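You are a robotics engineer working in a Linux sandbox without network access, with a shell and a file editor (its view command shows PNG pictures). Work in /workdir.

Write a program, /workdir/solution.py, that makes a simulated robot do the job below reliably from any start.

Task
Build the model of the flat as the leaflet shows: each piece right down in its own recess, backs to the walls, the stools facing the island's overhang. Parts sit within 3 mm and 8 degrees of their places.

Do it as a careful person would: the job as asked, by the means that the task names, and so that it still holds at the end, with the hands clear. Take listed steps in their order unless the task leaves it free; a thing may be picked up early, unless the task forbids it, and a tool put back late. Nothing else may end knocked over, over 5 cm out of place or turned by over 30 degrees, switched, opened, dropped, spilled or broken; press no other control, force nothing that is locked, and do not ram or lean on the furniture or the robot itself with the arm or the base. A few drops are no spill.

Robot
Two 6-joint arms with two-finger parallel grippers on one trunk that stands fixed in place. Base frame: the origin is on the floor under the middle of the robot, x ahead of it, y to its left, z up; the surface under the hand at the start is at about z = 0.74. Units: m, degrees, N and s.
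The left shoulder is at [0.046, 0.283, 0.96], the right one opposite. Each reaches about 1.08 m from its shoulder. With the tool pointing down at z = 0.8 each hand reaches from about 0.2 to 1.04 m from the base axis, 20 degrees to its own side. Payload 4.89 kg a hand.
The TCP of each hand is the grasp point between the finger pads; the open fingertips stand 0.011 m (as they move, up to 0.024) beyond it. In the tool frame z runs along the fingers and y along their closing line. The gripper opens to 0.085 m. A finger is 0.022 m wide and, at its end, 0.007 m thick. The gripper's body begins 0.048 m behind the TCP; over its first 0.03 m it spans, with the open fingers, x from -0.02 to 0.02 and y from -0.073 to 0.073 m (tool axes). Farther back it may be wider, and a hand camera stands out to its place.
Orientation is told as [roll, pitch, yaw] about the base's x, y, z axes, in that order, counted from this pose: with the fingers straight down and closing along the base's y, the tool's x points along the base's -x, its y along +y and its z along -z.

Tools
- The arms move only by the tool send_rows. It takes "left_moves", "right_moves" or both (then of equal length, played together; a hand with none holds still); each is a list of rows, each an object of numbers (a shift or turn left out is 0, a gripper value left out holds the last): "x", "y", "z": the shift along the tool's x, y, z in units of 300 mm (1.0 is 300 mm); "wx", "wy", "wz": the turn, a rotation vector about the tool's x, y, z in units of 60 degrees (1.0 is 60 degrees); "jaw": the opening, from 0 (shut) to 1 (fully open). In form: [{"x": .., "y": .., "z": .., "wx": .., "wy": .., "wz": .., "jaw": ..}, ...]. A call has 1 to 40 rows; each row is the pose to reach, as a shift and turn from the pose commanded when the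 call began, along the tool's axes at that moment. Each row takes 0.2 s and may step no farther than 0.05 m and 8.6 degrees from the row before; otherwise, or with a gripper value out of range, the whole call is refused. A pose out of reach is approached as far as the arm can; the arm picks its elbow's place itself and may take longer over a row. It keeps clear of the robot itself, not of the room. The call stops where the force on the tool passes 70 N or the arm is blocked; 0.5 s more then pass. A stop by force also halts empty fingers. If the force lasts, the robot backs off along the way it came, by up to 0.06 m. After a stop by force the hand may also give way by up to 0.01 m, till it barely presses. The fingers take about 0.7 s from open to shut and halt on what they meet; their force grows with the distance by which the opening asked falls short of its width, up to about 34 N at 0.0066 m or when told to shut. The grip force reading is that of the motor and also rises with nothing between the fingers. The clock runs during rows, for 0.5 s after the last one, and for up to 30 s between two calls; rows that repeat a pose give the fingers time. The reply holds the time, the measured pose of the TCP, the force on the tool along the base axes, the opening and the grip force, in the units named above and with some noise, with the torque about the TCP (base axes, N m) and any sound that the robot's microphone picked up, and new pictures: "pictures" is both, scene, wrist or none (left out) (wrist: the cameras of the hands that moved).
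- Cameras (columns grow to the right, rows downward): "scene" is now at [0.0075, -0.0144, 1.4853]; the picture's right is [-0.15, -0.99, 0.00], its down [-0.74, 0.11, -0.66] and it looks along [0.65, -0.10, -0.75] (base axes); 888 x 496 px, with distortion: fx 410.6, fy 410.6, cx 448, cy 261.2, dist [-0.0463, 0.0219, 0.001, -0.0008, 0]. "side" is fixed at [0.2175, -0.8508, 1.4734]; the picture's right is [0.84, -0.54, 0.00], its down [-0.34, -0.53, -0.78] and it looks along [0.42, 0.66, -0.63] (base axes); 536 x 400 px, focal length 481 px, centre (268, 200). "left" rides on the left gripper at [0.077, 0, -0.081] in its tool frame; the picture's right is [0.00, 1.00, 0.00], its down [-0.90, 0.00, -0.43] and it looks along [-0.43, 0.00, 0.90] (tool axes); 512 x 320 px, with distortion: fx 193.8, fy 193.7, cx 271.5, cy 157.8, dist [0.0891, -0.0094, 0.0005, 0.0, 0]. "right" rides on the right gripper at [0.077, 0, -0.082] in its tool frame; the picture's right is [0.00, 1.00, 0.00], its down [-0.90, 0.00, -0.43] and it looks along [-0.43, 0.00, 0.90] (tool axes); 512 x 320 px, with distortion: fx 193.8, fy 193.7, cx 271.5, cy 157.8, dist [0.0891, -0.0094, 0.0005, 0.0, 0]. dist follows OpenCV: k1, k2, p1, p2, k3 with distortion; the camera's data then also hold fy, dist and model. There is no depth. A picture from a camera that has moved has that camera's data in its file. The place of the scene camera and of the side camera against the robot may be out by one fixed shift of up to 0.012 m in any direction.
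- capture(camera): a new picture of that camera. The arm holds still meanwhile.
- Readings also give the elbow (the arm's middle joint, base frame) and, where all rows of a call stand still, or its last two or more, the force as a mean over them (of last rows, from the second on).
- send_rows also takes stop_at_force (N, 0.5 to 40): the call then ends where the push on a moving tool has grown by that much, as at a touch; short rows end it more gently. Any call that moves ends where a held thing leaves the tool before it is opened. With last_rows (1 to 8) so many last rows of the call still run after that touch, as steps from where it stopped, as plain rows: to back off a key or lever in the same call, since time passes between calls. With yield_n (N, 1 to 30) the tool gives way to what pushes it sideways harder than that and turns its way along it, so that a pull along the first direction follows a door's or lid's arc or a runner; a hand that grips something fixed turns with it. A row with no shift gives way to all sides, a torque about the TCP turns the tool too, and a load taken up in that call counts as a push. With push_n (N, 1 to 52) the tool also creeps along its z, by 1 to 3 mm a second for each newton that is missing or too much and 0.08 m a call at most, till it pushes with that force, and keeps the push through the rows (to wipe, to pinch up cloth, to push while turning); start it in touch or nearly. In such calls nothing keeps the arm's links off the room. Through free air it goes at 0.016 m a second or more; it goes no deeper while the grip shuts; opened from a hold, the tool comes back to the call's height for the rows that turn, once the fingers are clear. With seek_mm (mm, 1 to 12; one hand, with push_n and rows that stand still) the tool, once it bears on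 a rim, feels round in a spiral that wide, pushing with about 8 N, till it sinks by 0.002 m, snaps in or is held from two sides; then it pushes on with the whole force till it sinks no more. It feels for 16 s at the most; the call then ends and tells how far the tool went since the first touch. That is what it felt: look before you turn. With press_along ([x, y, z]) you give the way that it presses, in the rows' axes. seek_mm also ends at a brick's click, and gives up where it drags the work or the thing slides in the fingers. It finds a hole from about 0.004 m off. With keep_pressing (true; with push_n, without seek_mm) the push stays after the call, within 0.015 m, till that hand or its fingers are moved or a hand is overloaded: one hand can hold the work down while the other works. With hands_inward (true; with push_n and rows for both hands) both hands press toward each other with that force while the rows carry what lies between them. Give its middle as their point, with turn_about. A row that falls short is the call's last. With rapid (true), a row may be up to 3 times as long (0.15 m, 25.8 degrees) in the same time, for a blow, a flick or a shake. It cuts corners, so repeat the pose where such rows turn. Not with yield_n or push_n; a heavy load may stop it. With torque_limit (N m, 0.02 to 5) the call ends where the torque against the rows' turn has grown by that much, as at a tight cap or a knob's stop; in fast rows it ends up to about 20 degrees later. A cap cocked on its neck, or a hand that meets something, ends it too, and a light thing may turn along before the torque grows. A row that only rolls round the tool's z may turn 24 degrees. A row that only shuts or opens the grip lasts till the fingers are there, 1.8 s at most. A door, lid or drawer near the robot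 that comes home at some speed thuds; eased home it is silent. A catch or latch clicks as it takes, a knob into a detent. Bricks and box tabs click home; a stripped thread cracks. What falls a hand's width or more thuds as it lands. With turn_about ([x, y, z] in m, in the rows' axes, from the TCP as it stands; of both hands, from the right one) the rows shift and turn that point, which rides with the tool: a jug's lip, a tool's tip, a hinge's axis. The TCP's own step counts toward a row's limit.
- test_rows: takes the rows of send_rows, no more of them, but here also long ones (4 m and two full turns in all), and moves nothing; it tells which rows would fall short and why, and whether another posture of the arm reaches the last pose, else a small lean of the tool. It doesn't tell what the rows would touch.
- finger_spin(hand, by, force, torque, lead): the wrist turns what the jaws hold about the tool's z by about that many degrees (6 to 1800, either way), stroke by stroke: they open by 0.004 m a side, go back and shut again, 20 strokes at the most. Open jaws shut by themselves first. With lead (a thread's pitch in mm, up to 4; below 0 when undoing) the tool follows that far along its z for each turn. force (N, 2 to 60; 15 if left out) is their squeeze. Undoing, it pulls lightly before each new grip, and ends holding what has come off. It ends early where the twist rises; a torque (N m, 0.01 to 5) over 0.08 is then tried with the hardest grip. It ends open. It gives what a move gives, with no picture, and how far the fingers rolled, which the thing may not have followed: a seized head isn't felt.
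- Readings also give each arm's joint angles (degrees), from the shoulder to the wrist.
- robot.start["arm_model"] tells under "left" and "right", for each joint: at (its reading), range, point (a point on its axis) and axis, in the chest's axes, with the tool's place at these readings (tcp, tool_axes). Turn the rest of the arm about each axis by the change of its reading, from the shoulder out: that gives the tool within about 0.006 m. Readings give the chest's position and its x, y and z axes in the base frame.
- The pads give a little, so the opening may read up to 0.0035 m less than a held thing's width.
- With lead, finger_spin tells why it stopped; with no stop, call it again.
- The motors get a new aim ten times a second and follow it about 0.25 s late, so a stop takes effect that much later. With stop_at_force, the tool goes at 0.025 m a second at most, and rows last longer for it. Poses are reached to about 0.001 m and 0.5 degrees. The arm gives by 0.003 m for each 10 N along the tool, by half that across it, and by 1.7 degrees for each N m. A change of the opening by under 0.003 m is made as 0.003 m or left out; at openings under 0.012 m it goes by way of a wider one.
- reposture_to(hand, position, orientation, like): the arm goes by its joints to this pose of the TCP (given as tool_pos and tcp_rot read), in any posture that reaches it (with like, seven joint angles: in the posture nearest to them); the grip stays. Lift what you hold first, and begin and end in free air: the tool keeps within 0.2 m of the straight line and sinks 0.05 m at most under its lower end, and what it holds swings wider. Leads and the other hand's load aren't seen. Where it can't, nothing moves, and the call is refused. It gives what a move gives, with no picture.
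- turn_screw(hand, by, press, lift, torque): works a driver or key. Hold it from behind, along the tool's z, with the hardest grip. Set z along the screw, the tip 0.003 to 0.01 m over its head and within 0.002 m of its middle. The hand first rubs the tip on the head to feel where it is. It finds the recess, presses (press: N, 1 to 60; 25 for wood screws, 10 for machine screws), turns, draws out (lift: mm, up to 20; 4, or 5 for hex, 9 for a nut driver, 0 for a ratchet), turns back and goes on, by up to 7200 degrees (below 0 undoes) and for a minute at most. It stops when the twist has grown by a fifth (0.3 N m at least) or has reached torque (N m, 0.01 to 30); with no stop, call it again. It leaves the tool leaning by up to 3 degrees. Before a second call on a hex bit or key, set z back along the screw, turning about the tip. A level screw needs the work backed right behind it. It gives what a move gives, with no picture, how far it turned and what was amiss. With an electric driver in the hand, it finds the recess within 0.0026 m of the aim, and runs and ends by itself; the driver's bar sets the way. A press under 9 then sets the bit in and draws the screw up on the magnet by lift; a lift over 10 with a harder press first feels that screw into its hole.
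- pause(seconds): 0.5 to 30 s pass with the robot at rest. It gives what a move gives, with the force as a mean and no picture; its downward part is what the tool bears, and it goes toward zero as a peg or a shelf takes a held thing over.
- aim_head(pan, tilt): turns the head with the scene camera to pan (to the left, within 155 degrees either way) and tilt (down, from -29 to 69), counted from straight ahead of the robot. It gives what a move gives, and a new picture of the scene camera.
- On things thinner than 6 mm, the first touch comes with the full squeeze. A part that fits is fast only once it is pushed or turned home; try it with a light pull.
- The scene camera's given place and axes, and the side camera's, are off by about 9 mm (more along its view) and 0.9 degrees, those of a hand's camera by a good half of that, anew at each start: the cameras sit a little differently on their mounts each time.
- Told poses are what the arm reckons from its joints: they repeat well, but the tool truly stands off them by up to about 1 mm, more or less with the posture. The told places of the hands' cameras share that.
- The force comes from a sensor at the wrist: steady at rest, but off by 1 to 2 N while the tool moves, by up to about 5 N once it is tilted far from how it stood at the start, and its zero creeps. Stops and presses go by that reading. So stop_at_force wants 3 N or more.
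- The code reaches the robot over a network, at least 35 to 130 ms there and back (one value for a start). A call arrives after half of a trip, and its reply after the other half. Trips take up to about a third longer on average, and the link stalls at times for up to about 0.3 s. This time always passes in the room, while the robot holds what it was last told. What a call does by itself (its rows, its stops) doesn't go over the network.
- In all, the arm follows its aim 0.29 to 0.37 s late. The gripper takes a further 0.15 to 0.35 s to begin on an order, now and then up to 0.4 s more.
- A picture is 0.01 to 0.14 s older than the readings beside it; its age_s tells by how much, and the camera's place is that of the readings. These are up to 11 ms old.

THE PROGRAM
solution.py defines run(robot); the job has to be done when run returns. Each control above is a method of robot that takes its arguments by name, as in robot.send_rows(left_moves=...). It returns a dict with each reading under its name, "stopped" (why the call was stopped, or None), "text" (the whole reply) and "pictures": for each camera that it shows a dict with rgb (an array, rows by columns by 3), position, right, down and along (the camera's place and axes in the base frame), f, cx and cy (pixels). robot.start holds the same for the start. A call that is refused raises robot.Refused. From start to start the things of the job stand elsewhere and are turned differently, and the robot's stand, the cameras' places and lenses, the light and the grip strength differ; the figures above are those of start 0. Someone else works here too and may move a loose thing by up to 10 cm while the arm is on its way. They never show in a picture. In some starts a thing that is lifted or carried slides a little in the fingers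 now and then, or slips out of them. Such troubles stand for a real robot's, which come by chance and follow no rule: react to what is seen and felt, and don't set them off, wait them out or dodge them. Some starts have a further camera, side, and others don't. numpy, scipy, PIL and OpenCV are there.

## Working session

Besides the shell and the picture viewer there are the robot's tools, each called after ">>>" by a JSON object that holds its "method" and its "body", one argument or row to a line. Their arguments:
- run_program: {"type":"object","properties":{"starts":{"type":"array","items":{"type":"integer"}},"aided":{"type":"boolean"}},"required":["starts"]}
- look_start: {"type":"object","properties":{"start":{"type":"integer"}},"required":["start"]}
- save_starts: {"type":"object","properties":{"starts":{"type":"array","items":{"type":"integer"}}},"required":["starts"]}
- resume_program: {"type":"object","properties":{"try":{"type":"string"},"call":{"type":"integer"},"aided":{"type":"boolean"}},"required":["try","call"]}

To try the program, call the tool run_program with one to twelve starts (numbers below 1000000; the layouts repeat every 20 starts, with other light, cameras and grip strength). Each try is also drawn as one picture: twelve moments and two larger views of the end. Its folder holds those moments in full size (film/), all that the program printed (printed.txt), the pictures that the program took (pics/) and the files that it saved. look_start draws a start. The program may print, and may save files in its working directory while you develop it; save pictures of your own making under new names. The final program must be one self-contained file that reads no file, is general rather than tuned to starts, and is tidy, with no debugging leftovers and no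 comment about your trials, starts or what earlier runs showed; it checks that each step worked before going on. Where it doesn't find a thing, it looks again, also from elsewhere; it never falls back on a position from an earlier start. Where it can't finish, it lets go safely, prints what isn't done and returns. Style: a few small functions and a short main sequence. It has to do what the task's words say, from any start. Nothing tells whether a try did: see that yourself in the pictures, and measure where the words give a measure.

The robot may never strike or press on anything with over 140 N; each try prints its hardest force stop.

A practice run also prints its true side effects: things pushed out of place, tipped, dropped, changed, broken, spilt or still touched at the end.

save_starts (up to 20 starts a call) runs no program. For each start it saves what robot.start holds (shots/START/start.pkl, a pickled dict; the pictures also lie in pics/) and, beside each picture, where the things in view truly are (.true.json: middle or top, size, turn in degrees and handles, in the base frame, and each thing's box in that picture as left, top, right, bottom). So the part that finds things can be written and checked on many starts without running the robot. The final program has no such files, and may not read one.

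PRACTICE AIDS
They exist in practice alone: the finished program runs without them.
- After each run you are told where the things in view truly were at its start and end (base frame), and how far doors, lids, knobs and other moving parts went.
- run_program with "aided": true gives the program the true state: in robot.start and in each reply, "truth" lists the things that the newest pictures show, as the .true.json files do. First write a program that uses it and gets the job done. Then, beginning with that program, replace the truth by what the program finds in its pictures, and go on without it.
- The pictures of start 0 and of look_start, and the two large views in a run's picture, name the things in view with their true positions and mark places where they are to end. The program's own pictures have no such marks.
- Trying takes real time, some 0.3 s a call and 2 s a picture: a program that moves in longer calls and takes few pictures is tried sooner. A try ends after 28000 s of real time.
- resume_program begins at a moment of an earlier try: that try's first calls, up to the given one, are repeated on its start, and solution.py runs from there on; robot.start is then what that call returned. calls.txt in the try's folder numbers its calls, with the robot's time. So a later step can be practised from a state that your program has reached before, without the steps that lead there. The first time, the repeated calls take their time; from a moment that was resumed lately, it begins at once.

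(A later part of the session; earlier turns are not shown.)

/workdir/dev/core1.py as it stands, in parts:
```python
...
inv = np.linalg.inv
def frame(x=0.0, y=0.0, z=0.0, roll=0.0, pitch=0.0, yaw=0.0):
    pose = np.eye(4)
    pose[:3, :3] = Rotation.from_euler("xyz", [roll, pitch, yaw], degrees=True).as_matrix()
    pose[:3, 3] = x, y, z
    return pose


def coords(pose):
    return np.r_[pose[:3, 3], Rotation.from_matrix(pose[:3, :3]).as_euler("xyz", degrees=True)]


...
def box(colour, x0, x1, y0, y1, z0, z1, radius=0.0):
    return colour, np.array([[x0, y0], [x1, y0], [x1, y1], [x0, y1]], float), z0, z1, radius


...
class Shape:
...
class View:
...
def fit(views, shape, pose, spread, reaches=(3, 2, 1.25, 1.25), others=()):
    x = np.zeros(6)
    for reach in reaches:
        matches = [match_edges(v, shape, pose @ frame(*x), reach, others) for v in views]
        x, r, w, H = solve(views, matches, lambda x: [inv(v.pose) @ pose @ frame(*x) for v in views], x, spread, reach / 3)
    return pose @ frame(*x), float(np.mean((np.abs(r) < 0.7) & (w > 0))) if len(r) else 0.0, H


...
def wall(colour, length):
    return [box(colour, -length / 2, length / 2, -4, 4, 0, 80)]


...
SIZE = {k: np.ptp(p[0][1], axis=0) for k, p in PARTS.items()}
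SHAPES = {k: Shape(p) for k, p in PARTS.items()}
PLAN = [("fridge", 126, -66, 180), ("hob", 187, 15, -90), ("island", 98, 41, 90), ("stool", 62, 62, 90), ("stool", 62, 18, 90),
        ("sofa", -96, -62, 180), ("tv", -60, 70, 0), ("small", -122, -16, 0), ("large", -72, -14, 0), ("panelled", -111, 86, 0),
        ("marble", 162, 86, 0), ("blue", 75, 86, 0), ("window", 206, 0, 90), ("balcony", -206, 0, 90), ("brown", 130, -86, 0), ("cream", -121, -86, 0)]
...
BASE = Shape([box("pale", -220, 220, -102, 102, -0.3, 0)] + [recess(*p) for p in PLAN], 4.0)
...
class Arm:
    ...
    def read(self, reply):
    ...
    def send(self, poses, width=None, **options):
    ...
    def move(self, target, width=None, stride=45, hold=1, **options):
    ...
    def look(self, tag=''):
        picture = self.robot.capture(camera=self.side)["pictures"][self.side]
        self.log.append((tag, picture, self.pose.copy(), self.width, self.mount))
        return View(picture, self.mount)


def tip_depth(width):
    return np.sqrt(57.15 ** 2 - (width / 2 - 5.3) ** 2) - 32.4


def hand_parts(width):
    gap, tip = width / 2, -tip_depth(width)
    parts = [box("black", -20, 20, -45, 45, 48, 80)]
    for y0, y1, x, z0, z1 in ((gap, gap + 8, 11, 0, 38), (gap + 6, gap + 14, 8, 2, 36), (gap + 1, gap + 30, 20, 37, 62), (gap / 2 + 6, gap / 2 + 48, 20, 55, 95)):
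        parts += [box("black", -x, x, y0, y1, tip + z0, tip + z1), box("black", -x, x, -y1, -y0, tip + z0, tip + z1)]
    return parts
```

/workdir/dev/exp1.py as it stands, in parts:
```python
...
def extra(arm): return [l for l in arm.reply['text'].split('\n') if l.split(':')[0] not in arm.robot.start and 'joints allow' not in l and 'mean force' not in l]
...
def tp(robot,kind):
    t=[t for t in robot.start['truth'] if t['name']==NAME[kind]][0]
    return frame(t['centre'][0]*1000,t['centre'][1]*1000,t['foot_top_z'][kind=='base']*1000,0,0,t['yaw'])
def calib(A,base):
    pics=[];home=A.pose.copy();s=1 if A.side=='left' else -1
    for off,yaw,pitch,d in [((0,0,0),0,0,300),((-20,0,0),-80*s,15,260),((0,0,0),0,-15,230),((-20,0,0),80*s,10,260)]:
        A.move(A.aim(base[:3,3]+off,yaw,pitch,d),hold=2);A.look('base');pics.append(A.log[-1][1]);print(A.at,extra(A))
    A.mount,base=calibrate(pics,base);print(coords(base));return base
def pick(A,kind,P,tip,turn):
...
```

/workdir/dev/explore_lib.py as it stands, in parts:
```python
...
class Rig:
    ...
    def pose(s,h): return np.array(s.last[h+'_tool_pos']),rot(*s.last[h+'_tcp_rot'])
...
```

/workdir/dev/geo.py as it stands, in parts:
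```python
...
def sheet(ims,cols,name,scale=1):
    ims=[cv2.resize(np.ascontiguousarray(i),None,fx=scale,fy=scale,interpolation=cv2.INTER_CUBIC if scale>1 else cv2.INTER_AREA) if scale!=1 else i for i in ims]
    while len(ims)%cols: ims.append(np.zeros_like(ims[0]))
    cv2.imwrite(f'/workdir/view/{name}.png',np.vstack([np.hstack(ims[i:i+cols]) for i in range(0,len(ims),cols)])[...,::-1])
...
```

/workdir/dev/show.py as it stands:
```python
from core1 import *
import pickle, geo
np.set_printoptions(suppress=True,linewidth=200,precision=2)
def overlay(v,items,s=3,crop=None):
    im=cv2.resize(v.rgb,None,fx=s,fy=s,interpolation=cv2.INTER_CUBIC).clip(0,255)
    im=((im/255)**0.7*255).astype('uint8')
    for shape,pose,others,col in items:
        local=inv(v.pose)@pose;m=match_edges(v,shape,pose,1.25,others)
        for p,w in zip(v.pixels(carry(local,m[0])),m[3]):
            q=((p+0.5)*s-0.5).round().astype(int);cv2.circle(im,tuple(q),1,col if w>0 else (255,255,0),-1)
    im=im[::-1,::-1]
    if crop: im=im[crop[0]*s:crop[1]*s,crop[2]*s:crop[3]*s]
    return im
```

View /workdir/view/a.png

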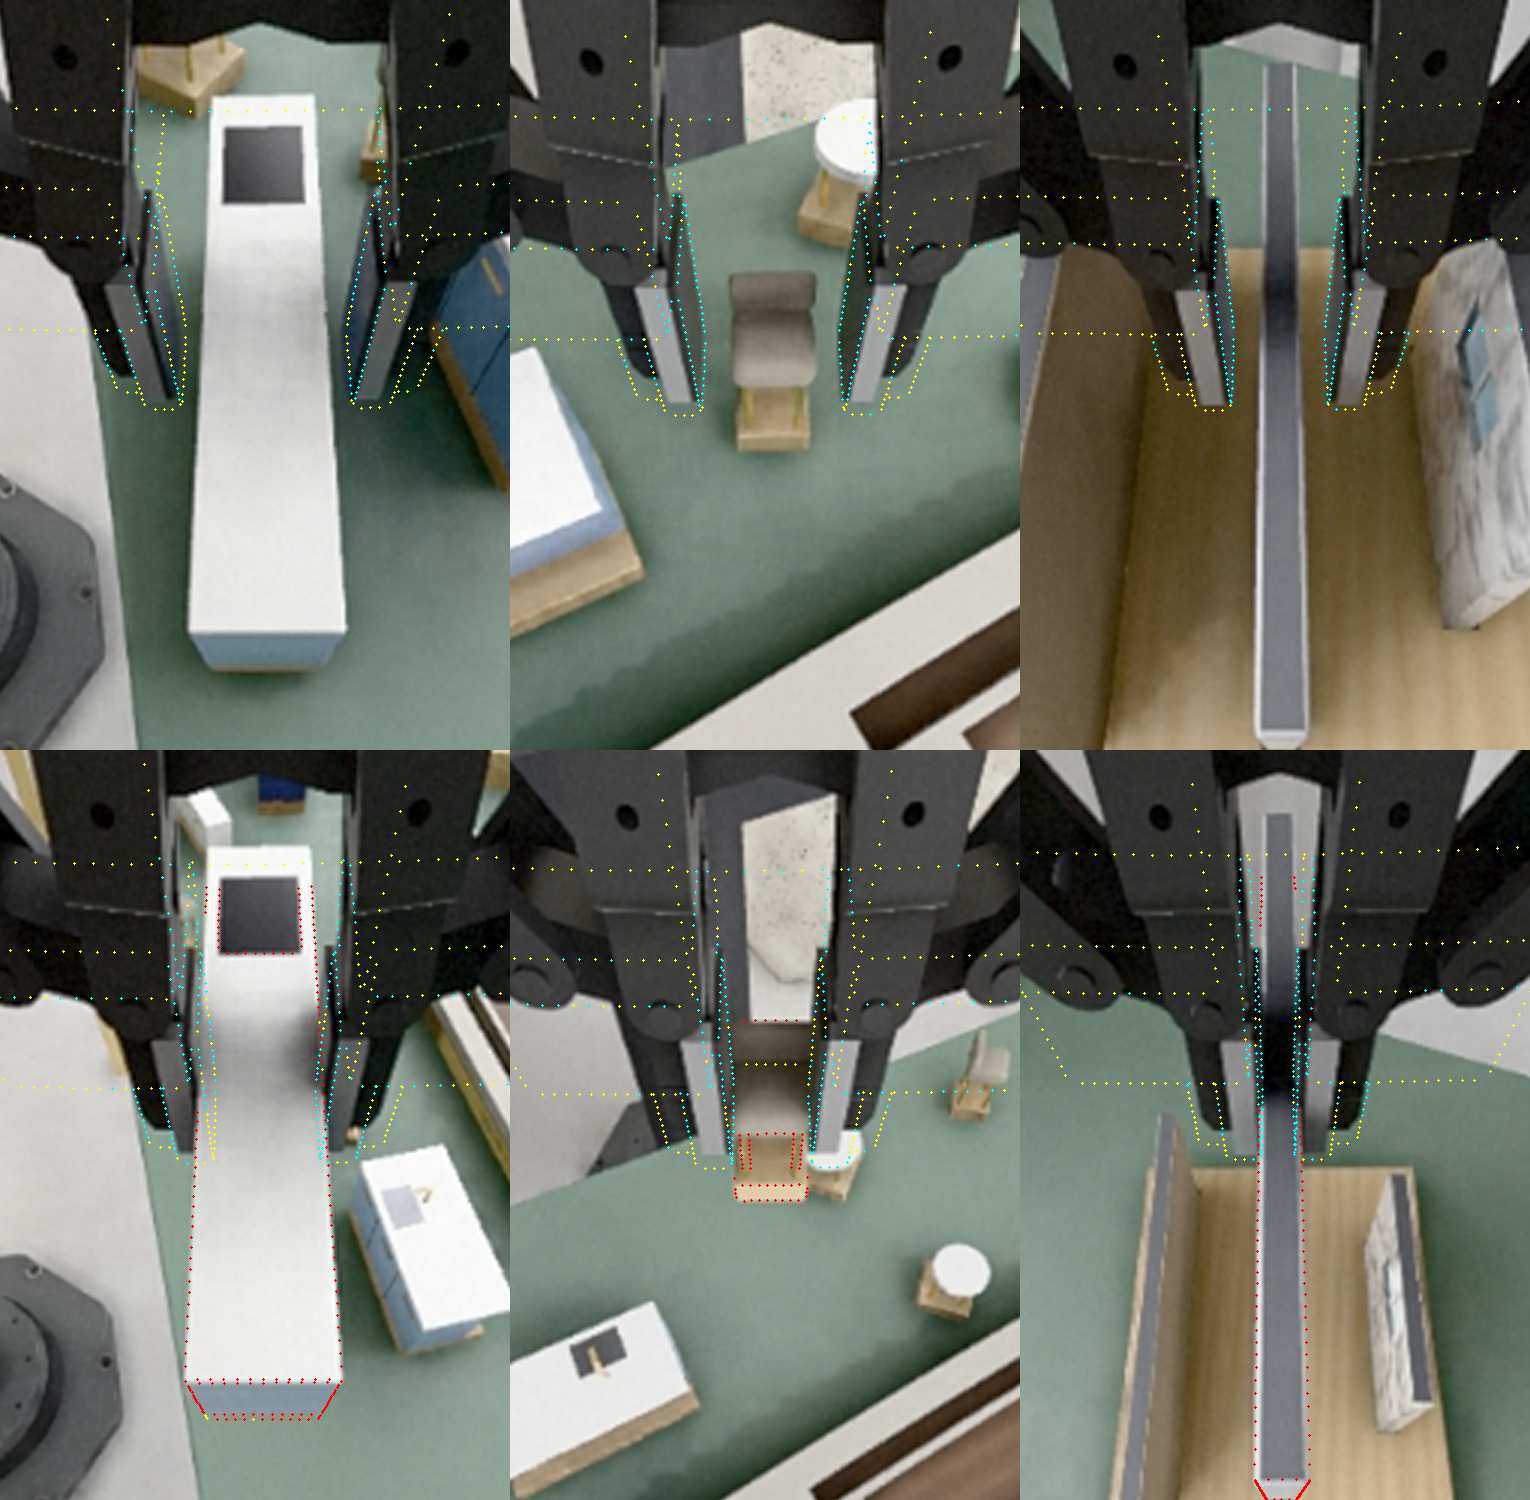

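```bash
cd /workdir; python - <<'EOF'
s=open('dev/core1.py').read()
s=s[:s.index('def hand_parts')]+'''def hand_parts(width):
    gap, tip = width / 2, -tip_depth(width)
    parts = [box("black", -20, 20, -45, 45, 54, 80)]
    for y0, y1, x, z0, z1 in ((gap, gap + 7, 11, 1, 38), (gap + 6, gap + 13, 7, 2, 36), (gap + 2, gap + 20, 19, 37, 62), (gap / 2 + 6, gap / 2 + 48, 19, 60, 95)):
        parts += [box("black", -x, x, y0, y1, tip + z0, tip + z1), box("black", -x, x, -y1, -y0, tip + z0, tip + z1)]
    return parts
'''
s=s.replace('''    return [box(colour, -length / 2, length / 2, -4, 4, 0, 80)]''','''    return [box(colour, -length / 2, length / 2, -4, 4, 0, 80)]''')
open('dev/core1.py','w').write(s)
EOF
cat dev/core1.py dev/exp1.py > solution.py; cat >> solution.py <<'EOF'
def run(robot):
    R,L=Arm(robot,'right'),Arm(robot,'left')
    base=calib(R,tp(robot,'base'))
    for kind,tip,turn,i,sx,sy,roll,pitch,depth in [('hob',20,180,1,-1,1,6,2,8),('stool',20,90,3,-1,-1,6,6,8),('window',60,0,12,-1,-1,8,2,10)]:
        G=pick(R,kind,tp(robot,kind),tip,turn)
        rel=frame(PLAN[i][1],PLAN[i][2],0,0,0,PLAN[i][3]);a,b=SIZE[kind]/2;corner=frame(sx*a,sy*b,0)
        R.move(frame(z=90)@base@rel@inv(G),hold=0)
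        for err in [(0,0,0),(0.8,0.8,0),(-0.8,-0.8,0),(0,0,0.4),(0,0,-0.4)]:
            S=base@rel
            def at(ix,iy,z,r,p): return S@corner@frame(-sx*ix,-sy*iy,z,-sy*roll*r,sx*pitch*p,0)@inv(corner)@inv(G)
            def state(tag):
                c=coords(inv(base@rel@corner)@R.pose@G@corner);print('     ',tag,c*[-sx,-sy,1,1,1,1],R.force,R.torque,R.reply['time'],[e[:40] for e in extra(R)]);return c
            R.move(at(1.5,1.5,4,1,1),hold=1);v=R.look('above');hand=Shape(hand_parts(R.width))
            P2,q,H=fit([v],SHAPES[kind],R.pose@G,[2,2,.3,.3,1,.5],others=[(hand,R.pose)]);B2,q2,H=fit([v],BASE,base,[3,3,.1,.01,.01,1],(6,4,3,2,1.25,1.25),others=[(SHAPES[kind],P2),(hand,R.pose)])
            G=inv(R.pose)@P2
            print(err,'G',coords(G),'base moved',coords(inv(base)@B2)[[0,1,5]],round(q,2),round(q2,2));base=B2
            S=base@rel@frame(err[0],err[1],0,0,0,err[2])
            R.send([at(1.5,1.5,z,1,1) for z in (3,2,1,0,-1,-2,-3,-4)],stop_at_force=3);z=state('touch')[2]
            R.send([at(1.5,y,z,1,1) for y in (0.5,-0.5,-1.5,-1.5)]);state('side')
            R.send([at(1.5,-1.5,z+(3-depth-z)*t,1-t*.75,1) for t in (.25,.5,.75,1,1)],stop_at_force=10);state('deep')
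            R.send([at(x,-1.5,3-depth,.25,1) for x in (.5,-.5,-1.5,-1.5)]);state('end')
            R.send([at(-1.5,-1.5+t,3-depth,.25*(1-t),1-t) for t in (.25,.5,.75,1)]+[at(-1,-.5,3-depth-k,0,0) for k in range(1,7)],stop_at_force=8);state('level')
            if err[2]==-.4: break
            R.move(frame(z=14)@R.pose,stride=7,hold=0)
        R.move(R.pose,SIZE[kind][1]+10,hold=4)
        R.move(frame(z=100)@R.pose,hold=2);R.look('after')
    pickle.dump(R.log+L.log,open('log.pkl','wb'))
EOF
```

```text
(no output)
```

>>> {"method": "run_program", "body": {
  "starts": [0],
  "aided": true
}}

```text
start 0: the program ran to its end; ended at 250 s after 167 calls; force stops 0; side effects: none; picture: runs/011_start0/film.png
truly, at the start (base frame, m): model base middle [0.665, -0.151, 0.751], turned -87.0 degrees; model hob unit middle [0.433, -0.194, 0.761], turned -102.0 degrees; model fridge unit middle [0.503, -0.416, 0.772], turned 103.0 degrees; model island middle [0.502, -0.19, 0.768], turned -89.0 degrees; model stool middle [0.494, -0.108, 0.762], turned 66.0 degrees; model stool middle [0.435, 0.032, 0.762], turned 142.0 degrees; model tv unit middle [0.467, 0.14, 0.761], turned -79.0 degrees; model sofa middle [0.533, 0.196, 0.758], turned 79.0 degrees; large model table middle [0.437, -0.053, 0.752], turned 134.0 degrees; small model table middle [0.518, -0.034, 0.754], turned -132.0 degrees; model balcony wall middle [0.749, 0.221, 0.792], turned -108.0 degrees; model window wall middle [0.752, -0.534, 0.792], turned -67.0 degrees; panelled model wall middle [0.797, 0.205, 0.792], turned -108.0 degrees; blue model wall middle [0.654, 0.252, 0.792], turned -108.0 degrees; marble model wall middle [0.706, -0.553, 0.792], turned -67.0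 degrees; cream model wall middle [0.702, 0.236, 0.792], turned -108.0 degrees
truly, at the end (base frame, m): model base middle [0.661, -0.165, 0.751], turned -89.0 degrees; model hob unit middle [0.68, -0.352, 0.775], turned -179.0 degrees; model fridge unit middle [0.503, -0.416, 0.772], turned 103.0 degrees; model island middle [0.502, -0.19, 0.768], turned -89.0 degrees; model stool middle [0.724, -0.226, 0.776], turned 1.0 degrees; model stool middle [0.435, 0.032, 0.762], turned 142.0 degrees; model tv unit middle [0.467, 0.14, 0.761], turned -79.0 degrees; model sofa middle [0.533, 0.196, 0.758], turned 79.0 degrees; large model table middle [0.437, -0.053, 0.752], turned 134.0 degrees; small model table middle [0.518, -0.034, 0.754], turned -132.0 degrees; model balcony wall middle [0.749, 0.221, 0.792], turned -108.0 degrees; model window wall middle [0.66, -0.372, 0.798], turned 1.0 degrees; panelled model wall middle [0.797, 0.205, 0.792], turned -108.0 degrees; blue model wall middle [0.654, 0.252, 0.792], turned -108.0 degrees; marble model wall middle [0.706, -0.553, 0.792], turned -67.0 degrees; cream model wall middle [0.702, 0.236, 0.792], turned -108.0 degrees
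64 -0.87  2.88  7.64 -1.95  0.34] [-0.3  0.1 -1.6] [-0.01 -0.02 -0.02] 212.1 []
      deep [ 2.55 -0.03 -4.34  2.24 -2.05 -0.24] [-2.3  0.6  3.8] [ 0.05 -0.03 -0.03] 213.8 []
      end [ 2.2  -0.68 -4.47  2.05 -2.15 -0.04] [5.1 2.9 9. ] [ 0.14  0.07 -0.17] 215.4 []
      level [ 2.37 -0.6  -4.23  1.35 -2.05 -0.05] [0.5 0.3 0.4] [ 0.02  0.06 -0.03] 216.8 ['stopped in row 4 (right hand): the force']
(-0.8, -0.8, 0) G [ -0.97   0.98 -84.51   0.12   0.89  -0.16] base moved [-0.55  0.8  -0.29] 0.81 0.91
      touch [ 0.91  0.41  3.35  8.02 -1.89 -0.07] [-0.4  0.   0.2] [ 0.04  0.   -0.02] 220.9 ['stopped in row 4 (right hand): the force']
      side [ 0.57 -1.58  3.59  8.02 -2.09 -0.07] [-0.1  0.1  0.4] [ 0.04  0.16 -0.01] 222.5 []
      deep [ 1.14 -1.86  2.22  5.52 -1.69 -0.01] [-0.3 -0.2 -1.7] [ 0.04 -0.04  0.02] 223.9 ['stopped in row 4 (right hand): the force']
      end [ 0.24 -2.55 -0.9   2.03 -1.9   0.04] [ 4.3  1.4 12.4] [ 0.2   0.32 -0.01] 225.5 []
      level [ 0.47 -2.13 -0.96  1.63 -2.1   0.03] [-0.4  0.4  1.2] [ 0.06 -0.03 -0.03] 226.7 ['stopped in row 3 (right hand): the force']
(0, 0, 0.4) G [ -1.52   0.86 -84.52   0.09   1.27  -0.07] base moved [ 0.41 -0.46  0.11] 0.74 0.92
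      touch [ 2.25  1.12  5.52  7.89 -2.03  0.16] [-0.3 -1.1  1.5] [-0.03 -0.44 -0.13] 230.3 ['stopped in row 3 (right hand): the force']
      side [-0.2  -1.95  6.28  8.09 -1.63  0.77] [-0.7 -0.2  0.3] [ 0.09 -0.16  0.01] 231.9 []
      deep [ 1.11 -1.18 -0.2   3.49 -1.53  0.26] [ 0.6 -0.5  0.4] [ 0.08  0.05 -0.01] 233.5 ['stopped in row 5 (right hand): the force']
      end [ 0.88 -1.7  -0.62  2.59 -1.83  0.04] [ 4.3  1.5 12.3] [ 0.22  0.24 -0.08] 235.0 []
      level [ 0.89 -1.86 -0.79  2.29 -2.03  0.14] [-0.6  0.8  0.8] [ 0.04 -0.04 -0.05] 236.2 ['stopped in row 3 (right hand): the force']
(0, 0, -0.4) G [ -1.33   0.97 -84.55   0.05   1.89  -0.19] base moved [-0.36  0.11 -0.03] 0.63 0.92
      touch [ 1.81  1.69  5.06  7.95 -2.1  -0.25] [-0.1  0.1  0.8] [-0.03 -0.25 -0.05] 239.9 ['stopped in row 3 (right hand): the force']
      side [ 0.72 -0.6   5.66  8.05 -1.5  -0.74] [-0.3  0.3 -1.1] [-0.03 -0.02  0.  ] 241.4 []
      deep [ 1.52 -0.79 -0.4   3.56 -1.6  -0.09] [0.  0.  0.6] [ 0.01 -0.08  0.  ] 243.1 ['stopped in row 5 (right hand): the force']
      end [ 0.4  -1.3  -0.56  2.16 -1.71 -0.34] [ 4.3  1.5 13.3] [0.09 0.22 0.13] 244.7 []
      level [ 0.37 -0.85 -0.85  1.86 -2.01 -0.25] [0.1 0.5 1.6] [-0.01 -0.06  0.01] 245.8 ['stopped in row 2 (right hand): the force']
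```

```bash
cat /workdir/runs/011*/printed.txt
```

```text
[ 612.7 -151.5  951.7    0.     0.     0. ] []
[ 646.3 -144.2  919.9    0.    15.2   79.8] []
[ 610.5 -150.9  878.7    0.4  -15.2    0. ] []
[ 643.9 -143.6  918.9   -0.1    9.8  -79.8] []
cal [ 0.8  -2.05 -8.76  0.27  0.4   0.27 -0.6  -0.42  0.14  0.    0.   -0.35] 0.94 0.129
[ 664.55 -150.42  762.14    0.      0.    -87.35]
hob [ 432.14 -192.97  740.06   -0.      0.01 -102.35] 0.9547038327526133
[ 432.2 -192.8  785.     0.3    0.1   77.3] 24.1 [-0.5 -0.9  0. ] []
[ 432.1 -192.9  904.7    0.3    0.1   77.3] 24.1 [-0.4 -0.3 -1.5]
[  -0.1    -0.21  -44.94    0.3     0.1  -179.65] [  -0.23    1.25  -45.14    0.32    0.03 -179.95] 0.8772563176895307
(0, 0, 0) G [  -1.27    0.7   -45.11    0.3     0.46 -179.99] base moved [ 0.02  0.11 -0.02] 0.93 0.97
      touch [ 0.37  1.05 -2.85 -6.1  -1.84 -0.06] [ 0.1 -1.5 -0.7] [ 0.07 -0.11 -0.05] 34.1 []
      side [ 2.53 -0.34 -4.56 -6.   -2.34  0.24] [-0.4  2.3 -1.4] [ 0.31 -0.13  0.2 ] 35.6 []
      deep [ 0.96 -0.46 -4.42 -1.6  -1.74  0.07] [ 0.2  3.2 -1.4] [ 0.25 -0.07 -0.02] 37.4 []
      end [-0.06 -0.56 -5.56 -1.7  -2.44  0.07] [-2.1  5.4 -1. ] [ 0.34 -0.04  0.23] 39.0 []
      level [-1.63 -1.56 -7.8   0.    0.36 -0.01] [-2.9  2.   0.4] [ 0.09 -0.07  0.06] 41.9 ['stopped in row 10 (right hand): the forc']
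(0.8, 0.8, 0) G [ -1.67   0.56 -45.22   0.26   0.35 179.99] base moved [1.23 0.23 0.05] 0.94 0.98
      touch [ 1.65  1.1  -3.33 -6.33 -1.65  0.18] [-0.2 -0.4 -2.3] [ 0.06 -0.04  0.  ] 46.8 []
      side [ 2.33 -0.48 -3.34 -6.23 -2.25  0.08] [ 0.4  3.4 -2.8] [0.26 0.02 0.25] 48.4 []
      deep [ 2.71 -2.61 -4.28 -1.64 -1.85 -0.09] [-1.1  3.8 -0.6] [ 0.33 -0.07 -0.03] 50.1 []
      end [-0.19 -2.19 -6.04 -1.33 -2.25 -0.09] [-4.1  3.5 -0.9] [ 0.23 -0.08 -0.02] 51.7 []
      level [-0.62 -2.4  -8.02  0.16  0.35 -0.18] [-0.1 -0.4 -1. ] [ 0.13 -0.07  0.02] 54.7 ['stopped in row 10 (right hand): the forc']
(-0.8, -0.8, 0) G [  -1.53    0.49  -45.34    0.23    0.39 -179.99] base moved [ 1.67  0.17 -0.11] 0.94 0.97
      touch [ 0.38  2.55 -2.48 -6.16 -1.81  0.11] [-0.8 -0.7 -0.8] [ 0.12 -0.15  0.  ] 59.6 ['stopped in row 8 (right hand): the force']
      side [ 1.08 -0.51 -2.78 -6.06 -2.01  0.11] [-0.9 -0.3 -2.5] [ 0.06 -0.09  0.  ] 61.2 []
      deep [ 0.67 -0.61 -4.94 -1.56 -2.21  0.04] [-0.2  0.  -1.9] [0.21 0.03 0.03] 63.0 []
      end [-0.55 -0.57 -5.14 -1.56 -2.31  0.04] [-2.8  0.5 -1.1] [ 0.16 -0.04  0.03] 64.6 []
      level [-2.98 -0.61 -8.15  0.24  0.39 -0.15] [-0.2 -0.7 -0.5] [ 0.08 -0.03  0.02] 67.5 ['stopped in row 10 (right hand): the forc']
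(0, 0, 0.4) G [ -1.57   0.82 -45.4    0.2    0.42 179.98] base moved [-0.01  1.33  0.28] 0.95 0.98
      touch [ 2.16  0.99 -3.21 -6.   -2.39  0.5 ] [ 0.1 -0.3 -2.1] [0.06 0.   0.01] 72.5 ['stopped in row 8 (right hand): the force']
      side [ 1.3  -0.04 -3.2  -6.1  -1.79  0.6 ] [ 0.1  1.8 -2.2] [ 0.12 -0.05  0.02] 74.1 []
      deep [ 1.68 -0.27 -4.71 -1.8  -2.08  0.13] [-0.3  3.5 -0.6] [ 0.19  0.04 -0.08] 75.8 []
      end [-0.38 -0.18 -5.72 -1.8  -2.38  0.23] [-2.   4.8 -1.7] [ 0.29  0.03 -0.21] 77.4 []
      level [-2.51 -1.66 -7.85  0.5   0.42  0.35] [-2.   3.6  2.9] [ 0.14 -0.15 -0.21] 80.2 []
(0, 0, -0.4) G [  -1.3     0.96  -45.4     0.18    0.4  -179.99] base moved [1.3  0.77 0.26] 0.93 0.98
      touch [ 0.96  0.98 -3.58 -6.11 -1.6  -0.33] [-0.3 -0.9 -1.4] [ 0.08 -0.07 -0.01] 85.1 []
      side [ 1.92 -0.24 -3.98 -5.91 -2.1  -0.03] [ 0.2  2.7 -2.2] [ 0.12 -0.07  0.17] 86.7 []
      deep [ 1.54 -0.93 -4.01 -1.81 -1.9  -0.4 ] [ 0.1  4.9 -2. ] [ 0.24 -0.13  0.32] 88.4 []
      end [-0.38 -1.44 -5.23 -1.91 -2.   -0.1 ] [-2.3  5.3 -1.1] [ 0.3  -0.01  0.39] 90.0 []
      level [-1.   -2.51 -7.89  0.49  0.   -0.49] [-4.8  0.8  0.4] [ 0.12 -0.2   0.35] 92.9 ['stopped in row 10 (right hand): the forc']
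stool [ 492.83 -107.62  739.99    0.      0.     64.83] 0.8631578947368421
[ 493.  -107.6  784.5    0.1    0.1  154.9] 18.0 [-0.2  0.3 -0.2] []
[ 492.8 -107.4  904.5    0.1    0.1  154.9] 18.0 [-0.3 -0.5 -0.8]
[  0.23   0.01 -44.51   0.1   -0.1  -90.07] [  0.07  -0.09 -44.53   0.16  -0.14 -90.14] 0.7115384615384616
(0, 0, 0) G [ -0.62  -0.52 -44.62   0.25   0.   -90.15] base moved [ 2.33 -0.1  -0.09] 0.57 0.99
      touch [ 2.13  0.95 -3.9   5.99 -5.75  0.16] [-0.3 -0.7 -1. ] [-0.05 -0.08  0.  ] 117.9 []
      side [ 1.8   0.01 -3.74  6.1  -6.35 -0.41] [ 1.  3. -1.] [ 0.12 -0.15  0.01] 119.5 []
      deep [ 1.58 -0.61 -4.23  1.77 -6.19 -0.12] [0.7 5.1 1.5] [ 0.24 -0.17 -0.02] 121.2 []
      end [ 0.09 -2.18 -4.36  1.37 -5.99  0.12] [4.2 3.9 2.1] [ 0.22 -0.28 -0.05] 122.8 []
      level [-1.49 -2.39 -8.04 -0.25  0.1  -0.06] [ 2.9  0.4 -0.2] [ 0.07 -0.19 -0.01] 125.9 ['stopped in row 10 (right hand): the forc']
(0.8, 0.8, 0) G [ -0.38  -0.44 -44.68   0.33   0.1  -90.16] base moved [ 2.14 -2.76 -0.52] 0.57 0.99
      touch [ 2.91  1.8  -2.97  6.18 -5.95  0.14] [-0.4 -1.9  1.5] [ 0.01 -0.05  0.02] 131.0 []
      side [ 1.65  0.66 -4.6   6.28 -6.44  0.08] [-0.5  2.5  0. ] [ 0.11 -0.03 -0.01] 132.6 []
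      deep [ 2.4   0.1  -3.8   1.45 -5.69 -0.16] [-1.3  3.2  1.1] [0.22 0.02 0.01] 134.3 []
      end [ 0.97 -0.64 -4.5   1.66 -6.69 -0.1 ] [3.3 3.9 1. ] [ 0.23 -0.18 -0.01] 135.9 []
      level [-0.48 -1.18 -8.21 -0.47  0.4  -0.05] [0.2 0.3 6.7] [ 0.03 -0.08  0.  ] 138.8 []
(-0.8, -0.8, 0) G [ -0.36  -0.17 -44.74   0.4    0.22 -90.17] base moved [ 1.04 -1.35 -0.31] 0.55 0.98
      touch [ 1.2   0.84 -1.42  6.25 -6.03 -0.07] [ 0.3 -0.1 -1.2] [ 0.03 -0.11  0.  ] 143.7 ['stopped in row 7 (right hand): the force']
      side [ 0.54 -1.18 -0.59  5.95 -6.04 -0.03] [-0.3  2.2  2.5] [ 0.    0.05 -0.02] 145.2 []
      deep [ 0.83 -2.73 -0.62  1.22 -5.88 -0.03] [-0.4 -0.8  1.1] [ 0.02 -0.1   0.01] 147.4 ['stopped in row 5 (right hand): the force']
      end [ 0.02 -2.54 -0.64  1.03 -6.58  0.08] [ 3.7 -1.2  9.6] [-0.1  -0.29  0.02] 149.0 []
      level [-2.79 -0.95 -0.37  0.    0.02  0.15] [-0.3 -1.   1.2] [ 0.07 -0.01  0.01] 150.7 ['stopped in row 6 (right hand): the force']
(0, 0, 0.4) G [ -0.45  -0.31 -44.79   0.47   0.28 -90.19] base moved [0.12 0.15 0.02] 0.66 0.99
      touch [ 1.51  1.36 -3.82  6.12 -6.07  0.32] [-0.2 -1.3 -0.1] [ 0.03 -0.03  0.01] 155.8 []
      side [ 1.5   0.39 -4.14  6.42 -5.87  0.31] [-1.3  5.4  0. ] [ 0.28 -0.01 -0.02] 157.3 []
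      deep [ 1.75 -1.59 -3.66  1.4  -6.11  0.42] [-0.3  5.5  0.7] [ 0.2  -0.04 -0.04] 159.1 []
      end [ 0.78 -1.94 -4.48  1.4  -6.31  0.32] [4.7 3.7 0.7] [ 0.2  -0.17 -0.05] 160.6 []
      level [-1.36 -2.25 -8.26 -0.23 -0.02  0.32] [ 1.9 -0.5  6.6] [-0.03 -0.17 -0.03] 163.4 []
(0, 0, -0.4) G [ -0.46   0.26 -44.82   0.52   0.45 -90.21] base moved [ 2.14 -2.07 -0.48] 0.63 0.99
      touch [ 1.61  1.35 -4.58  5.87 -5.9  -0.27] [ 0.   0.  -0.6] [0.01 0.   0.03] 168.5 []
      side [ 1.32  0.43 -4.46  6.58 -6.09 -0.37] [ 0.3  4.3 -1. ] [ 0.25 -0.03  0.  ] 170.0 []
      deep [ 1.55 -0.88 -4.7   1.65 -6.24 -0.24] [0.5 5.5 1.7] [ 0.25 -0.1   0.04] 171.8 []
      end [-0.28 -2.29 -4.99  1.05 -5.95 -0.57] [4.1 2.7 0.3] [ 0.13 -0.22  0.05] 173.4 []
      level [-1.29 -1.9  -8.48 -0.28  0.05 -0.52] [ 1.1 -1.1  5. ] [ 0.07 -0.13  0.02] 176.1 []
window [ 752.46 -534.18  752.03    0.19    0.01  -67.29] 0.8436213991769548
[ 752.5 -534.1  836.4    0.     0.   -67.2] 7.5 [ 0.4 -0.3 -0.2] []
[ 752.4 -534.2  956.1    0.     0.   -67.1] 7.5 [ 0.2  0.7 -1.4]
[  0.06  -0.07 -84.37   0.19   0.01  -0.09] [ -0.52  -0.17 -84.35   0.14   0.6   -0.43] 0.8765432098765432
(0, 0, 0) G [ -1.23   1.01 -84.35   0.16   0.82   0.12] base moved [ 1.83 -0.75 -0.37] 0.75 0.94
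      touch [ 2.72  2.3   5.62  7.75 -1.7   0.39] [ 0.1 -1.2 -1.5] [-0.18 -0.04 -0.15] 200.4 ['stopped in row 2 (right hand): the force']
      side [ 1.05 -1.42  6.96  8.05 -1.7   0.09] [-0.3  0.1 -0.9] [ 0.   -0.02  0.01] 202.0 []
      deep [ 1.92 -1.04 -3.19  2.15 -1.78  0.11] [1.8 0.6 6.5] [0.06 0.5  0.01] 203.7 []
      end [ 2.42 -1.87 -5.15  2.05 -2.58  0.11] [ 8.6  2.4 11.9] [ 0.18  0.23 -0.03] 205.3 []
      level [ 1.45 -1.51 -4.39  0.75 -2.18 -0.01] [0.7 1.9 0.5] [0.22 0.15 0.  ] 206.7 ['stopped in row 4 (right hand): the force']
(0.8, 0.8, 0) G [ -1.19   1.05 -84.43   0.14   0.85  -0.05] base moved [ 0.72 -1.15  0.08] 0.65 0.92
      touch [ 2.02  2.38  3.02  8.14 -2.05 -0.25] [-0.7 -0.2 -0.6] [ 0.05 -0.03 -0.01] 210.5 ['stopped in row 3 (right hand): the force']
      side [ 2.64 -0.87  2.88  7.64 -1.95  0.34] [-0.3  0.1 -1.6] [-0.01 -0.02 -0.02] 212.1 []
      deep [ 2.55 -0.03 -4.34  2.24 -2.05 -0.24] [-2.3  0.6  3.8] [ 0.05 -0.03 -0.03] 213.8 []
      end [ 2.2  -0.68 -4.47  2.05 -2.15 -0.04] [5.1 2.9 9. ] [ 0.14  0.07 -0.17] 215.4 []
      level [ 2.37 -0.6  -4.23  1.35 -2.05 -0.05] [0.5 0.3 0.4] [ 0.02  0.06 -0.03] 216.8 ['stopped in row 4 (right hand): the force']
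(-0.8, -0.8, 0) G [ -0.97   0.98 -84.51   0.12   0.89  -0.16] base moved [-0.55  0.8  -0.29] 0.81 0.91
      touch [ 0.91  0.41  3.35  8.02 -1.89 -0.07] [-0.4  0.   0.2] [ 0.04  0.   -0.02] 220.9 ['stopped in row 4 (right hand): the force']
      side [ 0.57 -1.58  3.59  8.02 -2.09 -0.07] [-0.1  0.1  0.4] [ 0.04  0.16 -0.01] 222.5 []
      deep [ 1.14 -1.86  2.22  5.52 -1.69 -0.01] [-0.3 -0.2 -1.7] [ 0.04 -0.04  0.02] 223.9 ['stopped in row 4 (right hand): the force']
      end [ 0.24 -2.55 -0.9   2.03 -1.9   0.04] [ 4.3  1.4 12.4] [ 0.2   0.32 -0.01] 225.5 []
      level [ 0.47 -2.13 -0.96  1.63 -2.1   0.03] [-0.4  0.4  1.2] [ 0.06 -0.03 -0.03] 226.7 ['stopped in row 3 (right hand): the force']
(0, 0, 0.4) G [ -1.52   0.86 -84.52   0.09   1.27  -0.07] base moved [ 0.41 -0.46  0.11] 0.74 0.92
      touch [ 2.25  1.12  5.52  7.89 -2.03  0.16] [-0.3 -1.1  1.5] [-0.03 -0.44 -0.13] 230.3 ['stopped in row 3 (right hand): the force']
      side [-0.2  -1.95  6.28  8.09 -1.63  0.77] [-0.7 -0.2  0.3] [ 0.09 -0.16  0.01] 231.9 []
      deep [ 1.11 -1.18 -0.2   3.49 -1.53  0.26] [ 0.6 -0.5  0.4] [ 0.08  0.05 -0.01] 233.5 ['stopped in row 5 (right hand): the force']
      end [ 0.88 -1.7  -0.62  2.59 -1.83  0.04] [ 4.3  1.5 12.3] [ 0.22  0.24 -0.08] 235.0 []
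      level [ 0.89 -1.86 -0.79  2.29 -2.03  0.14] [-0.6  0.8  0.8] [ 0.04 -0.04 -0.05] 236.2 ['stopped in row 3 (right hand): the force']
(0, 0, -0.4) G [ -1.33   0.97 -84.55   0.05   1.89  -0.19] base moved [-0.36  0.11 -0.03] 0.63 0.92
      touch [ 1.81  1.69  5.06  7.95 -2.1  -0.25] [-0.1  0.1  0.8] [-0.03 -0.25 -0.05] 239.9 ['stopped in row 3 (right hand): the force']
      side [ 0.72 -0.6   5.66  8.05 -1.5  -0.74] [-0.3  0.3 -1.1] [-0.03 -0.02  0.  ] 241.4 []
      deep [ 1.52 -0.79 -0.4   3.56 -1.6  -0.09] [0.  0.  0.6] [ 0.01 -0.08  0.  ] 243.1 ['stopped in row 5 (right hand): the force']
      end [ 0.4  -1.3  -0.56  2.16 -1.71 -0.34] [ 4.3  1.5 13.3] [0.09 0.22 0.13] 244.7 []
      level [ 0.37 -0.85 -0.85  1.86 -2.01 -0.25] [0.1 0.5 1.6] [-0.01 -0.06  0.01] 245.8 ['stopped in row 2 (right hand): the force']
```

```bash
cd /workdir/dev; python - <<'EOF'
from show import *
L=pickle.load(open('../runs/011_start0/log.pkl','rb'))
print([l[0] for l in L])
geo.sheet([l[1]['rgb'][::-1,::-1] for l in L[-6:]],2,'a',1.5)
t,p,pose,w,m=L[-1];v=View(p,m)
P,q,H=fit([v],SHAPES['window'],frame(660,-372,758,0,0,1),[3,3,3,2,2,2]);print(coords(P),q)
EOF
```

```text
['base', 'base', 'base', 'base', 'pre', 'open', 'shut', 'held', 'above', 'above', 'above', 'above', 'above', 'after', 'pre', 'open', 'shut', 'held', 'above', 'above', 'above', 'above', 'above', 'after', 'pre', 'open', 'shut', 'held', 'above', 'above', 'above', 'above', 'above', 'after']
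[ 657.13 -371.02  756.67    0.37    0.11    1.71] 0.6361111111111111
```

View /workdir/view/a.png

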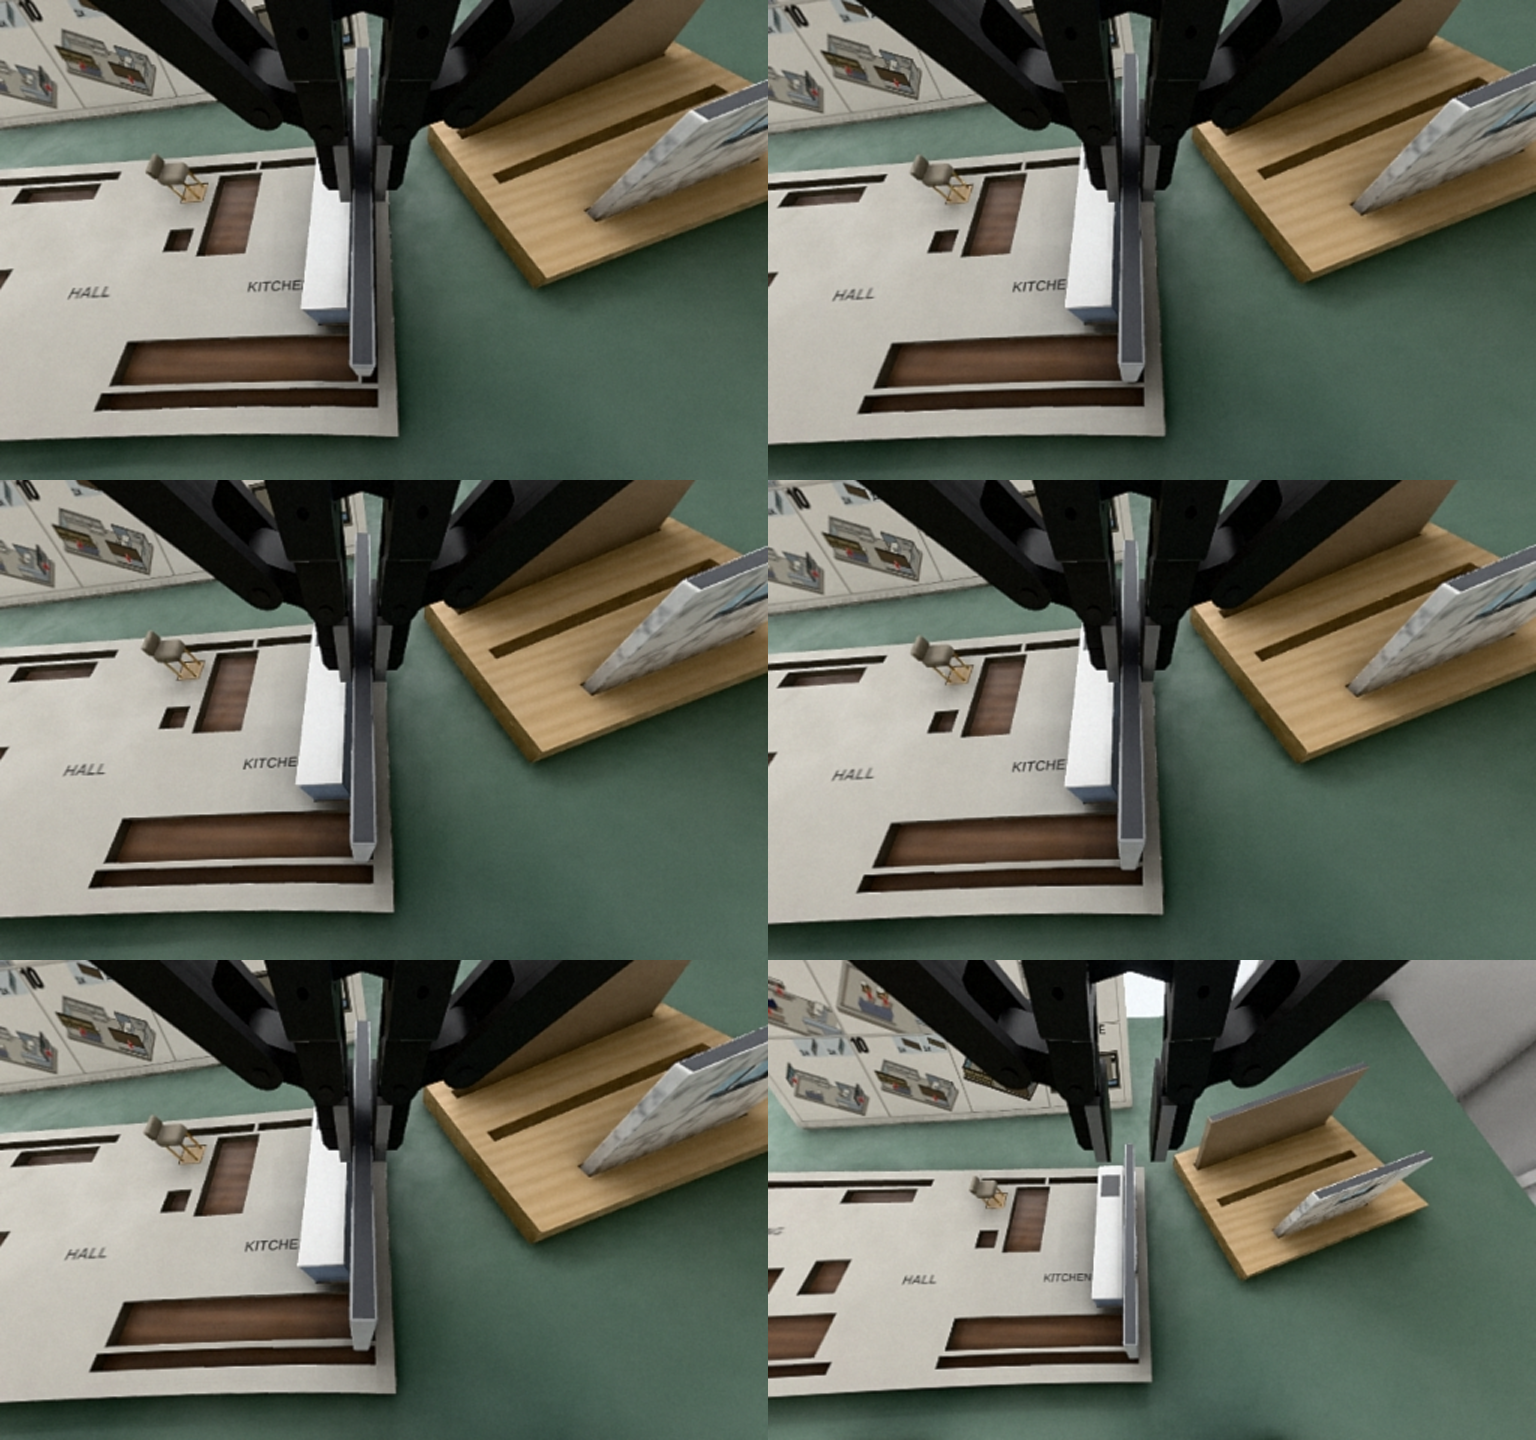

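View /workdir/runs/011_start0/film.png

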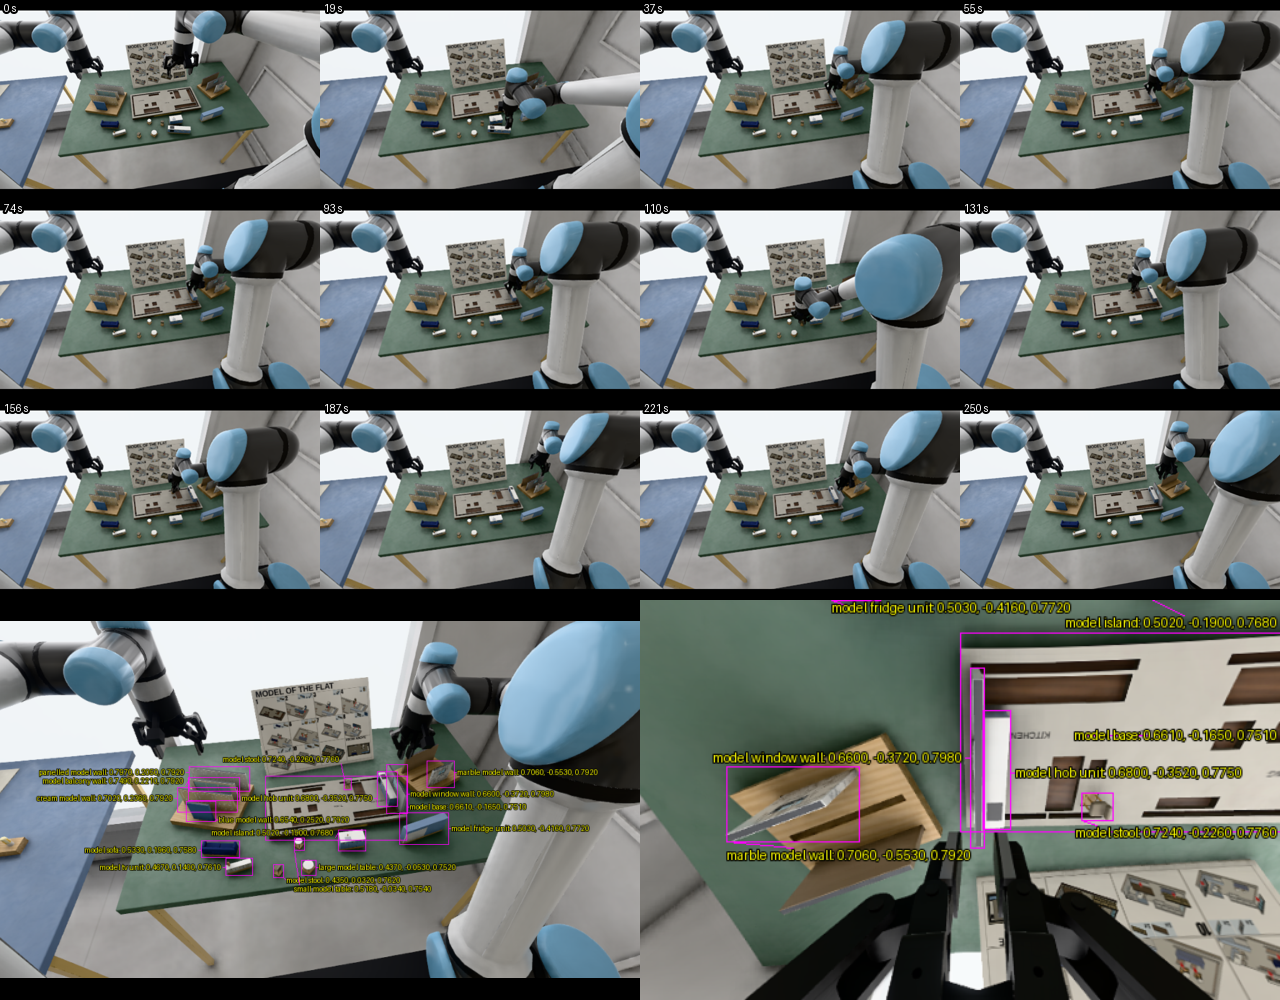

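```bash
cd /workdir/dev; python - <<'EOF'
from show import *
L=pickle.load(open('../runs/011_start0/log.pkl','rb'))
ims=[]
for l in L[-9:-1]:
    im=l[1]['rgb'][::-1,::-1]
    ims.append(np.vstack([im[5:45,222:262],im[220:270,222:262]]))
geo.sheet(ims,8,'a',5)
for l in L[-8:-1]:
    t,p,pose,w,m=l;v=View(p,m);hand=Shape(hand_parts(w))
    best=[]
    for pit in range(-2,8):
        P,q,H=fit([v],SHAPES['window'],pose@frame(0,0,-14,0,pit,0)@frame(z=-70.3),[2,2,2,.3,2,.5],others=[(hand,pose)]);best.append((q,coords(inv(pose)@P)))
    print(t,max(best,key=lambda b:b[0]))
EOF
```

```text
shut (0.9375, array([ -0.56,  -0.08, -84.34,   0.02,   0.72,   0.01]))
held (0.9516129032258065, array([  4.73,   0.32, -88.34,  -0.01,  -2.89,  -0.14]))
above (0.751269035532995, array([  3.93,   0.78, -85.4 ,  -0.03,  -2.71,   0.22]))
above (0.8826530612244898, array([ -4.43,   0.9 , -87.48,   0.1 ,   3.14,  -0.2 ]))
above (0.8865979381443299, array([  4.6 ,   0.82, -84.51,  -0.02,  -2.91,  -0.11]))
above (0.826530612244898, array([ -2.97,   0.59, -85.47,  -0.09,   2.85,  -0.09]))
above (0.8434343434343434, array([ -3.14,   0.74, -85.41,  -0.11,   3.11,  -0.2 ]))
```

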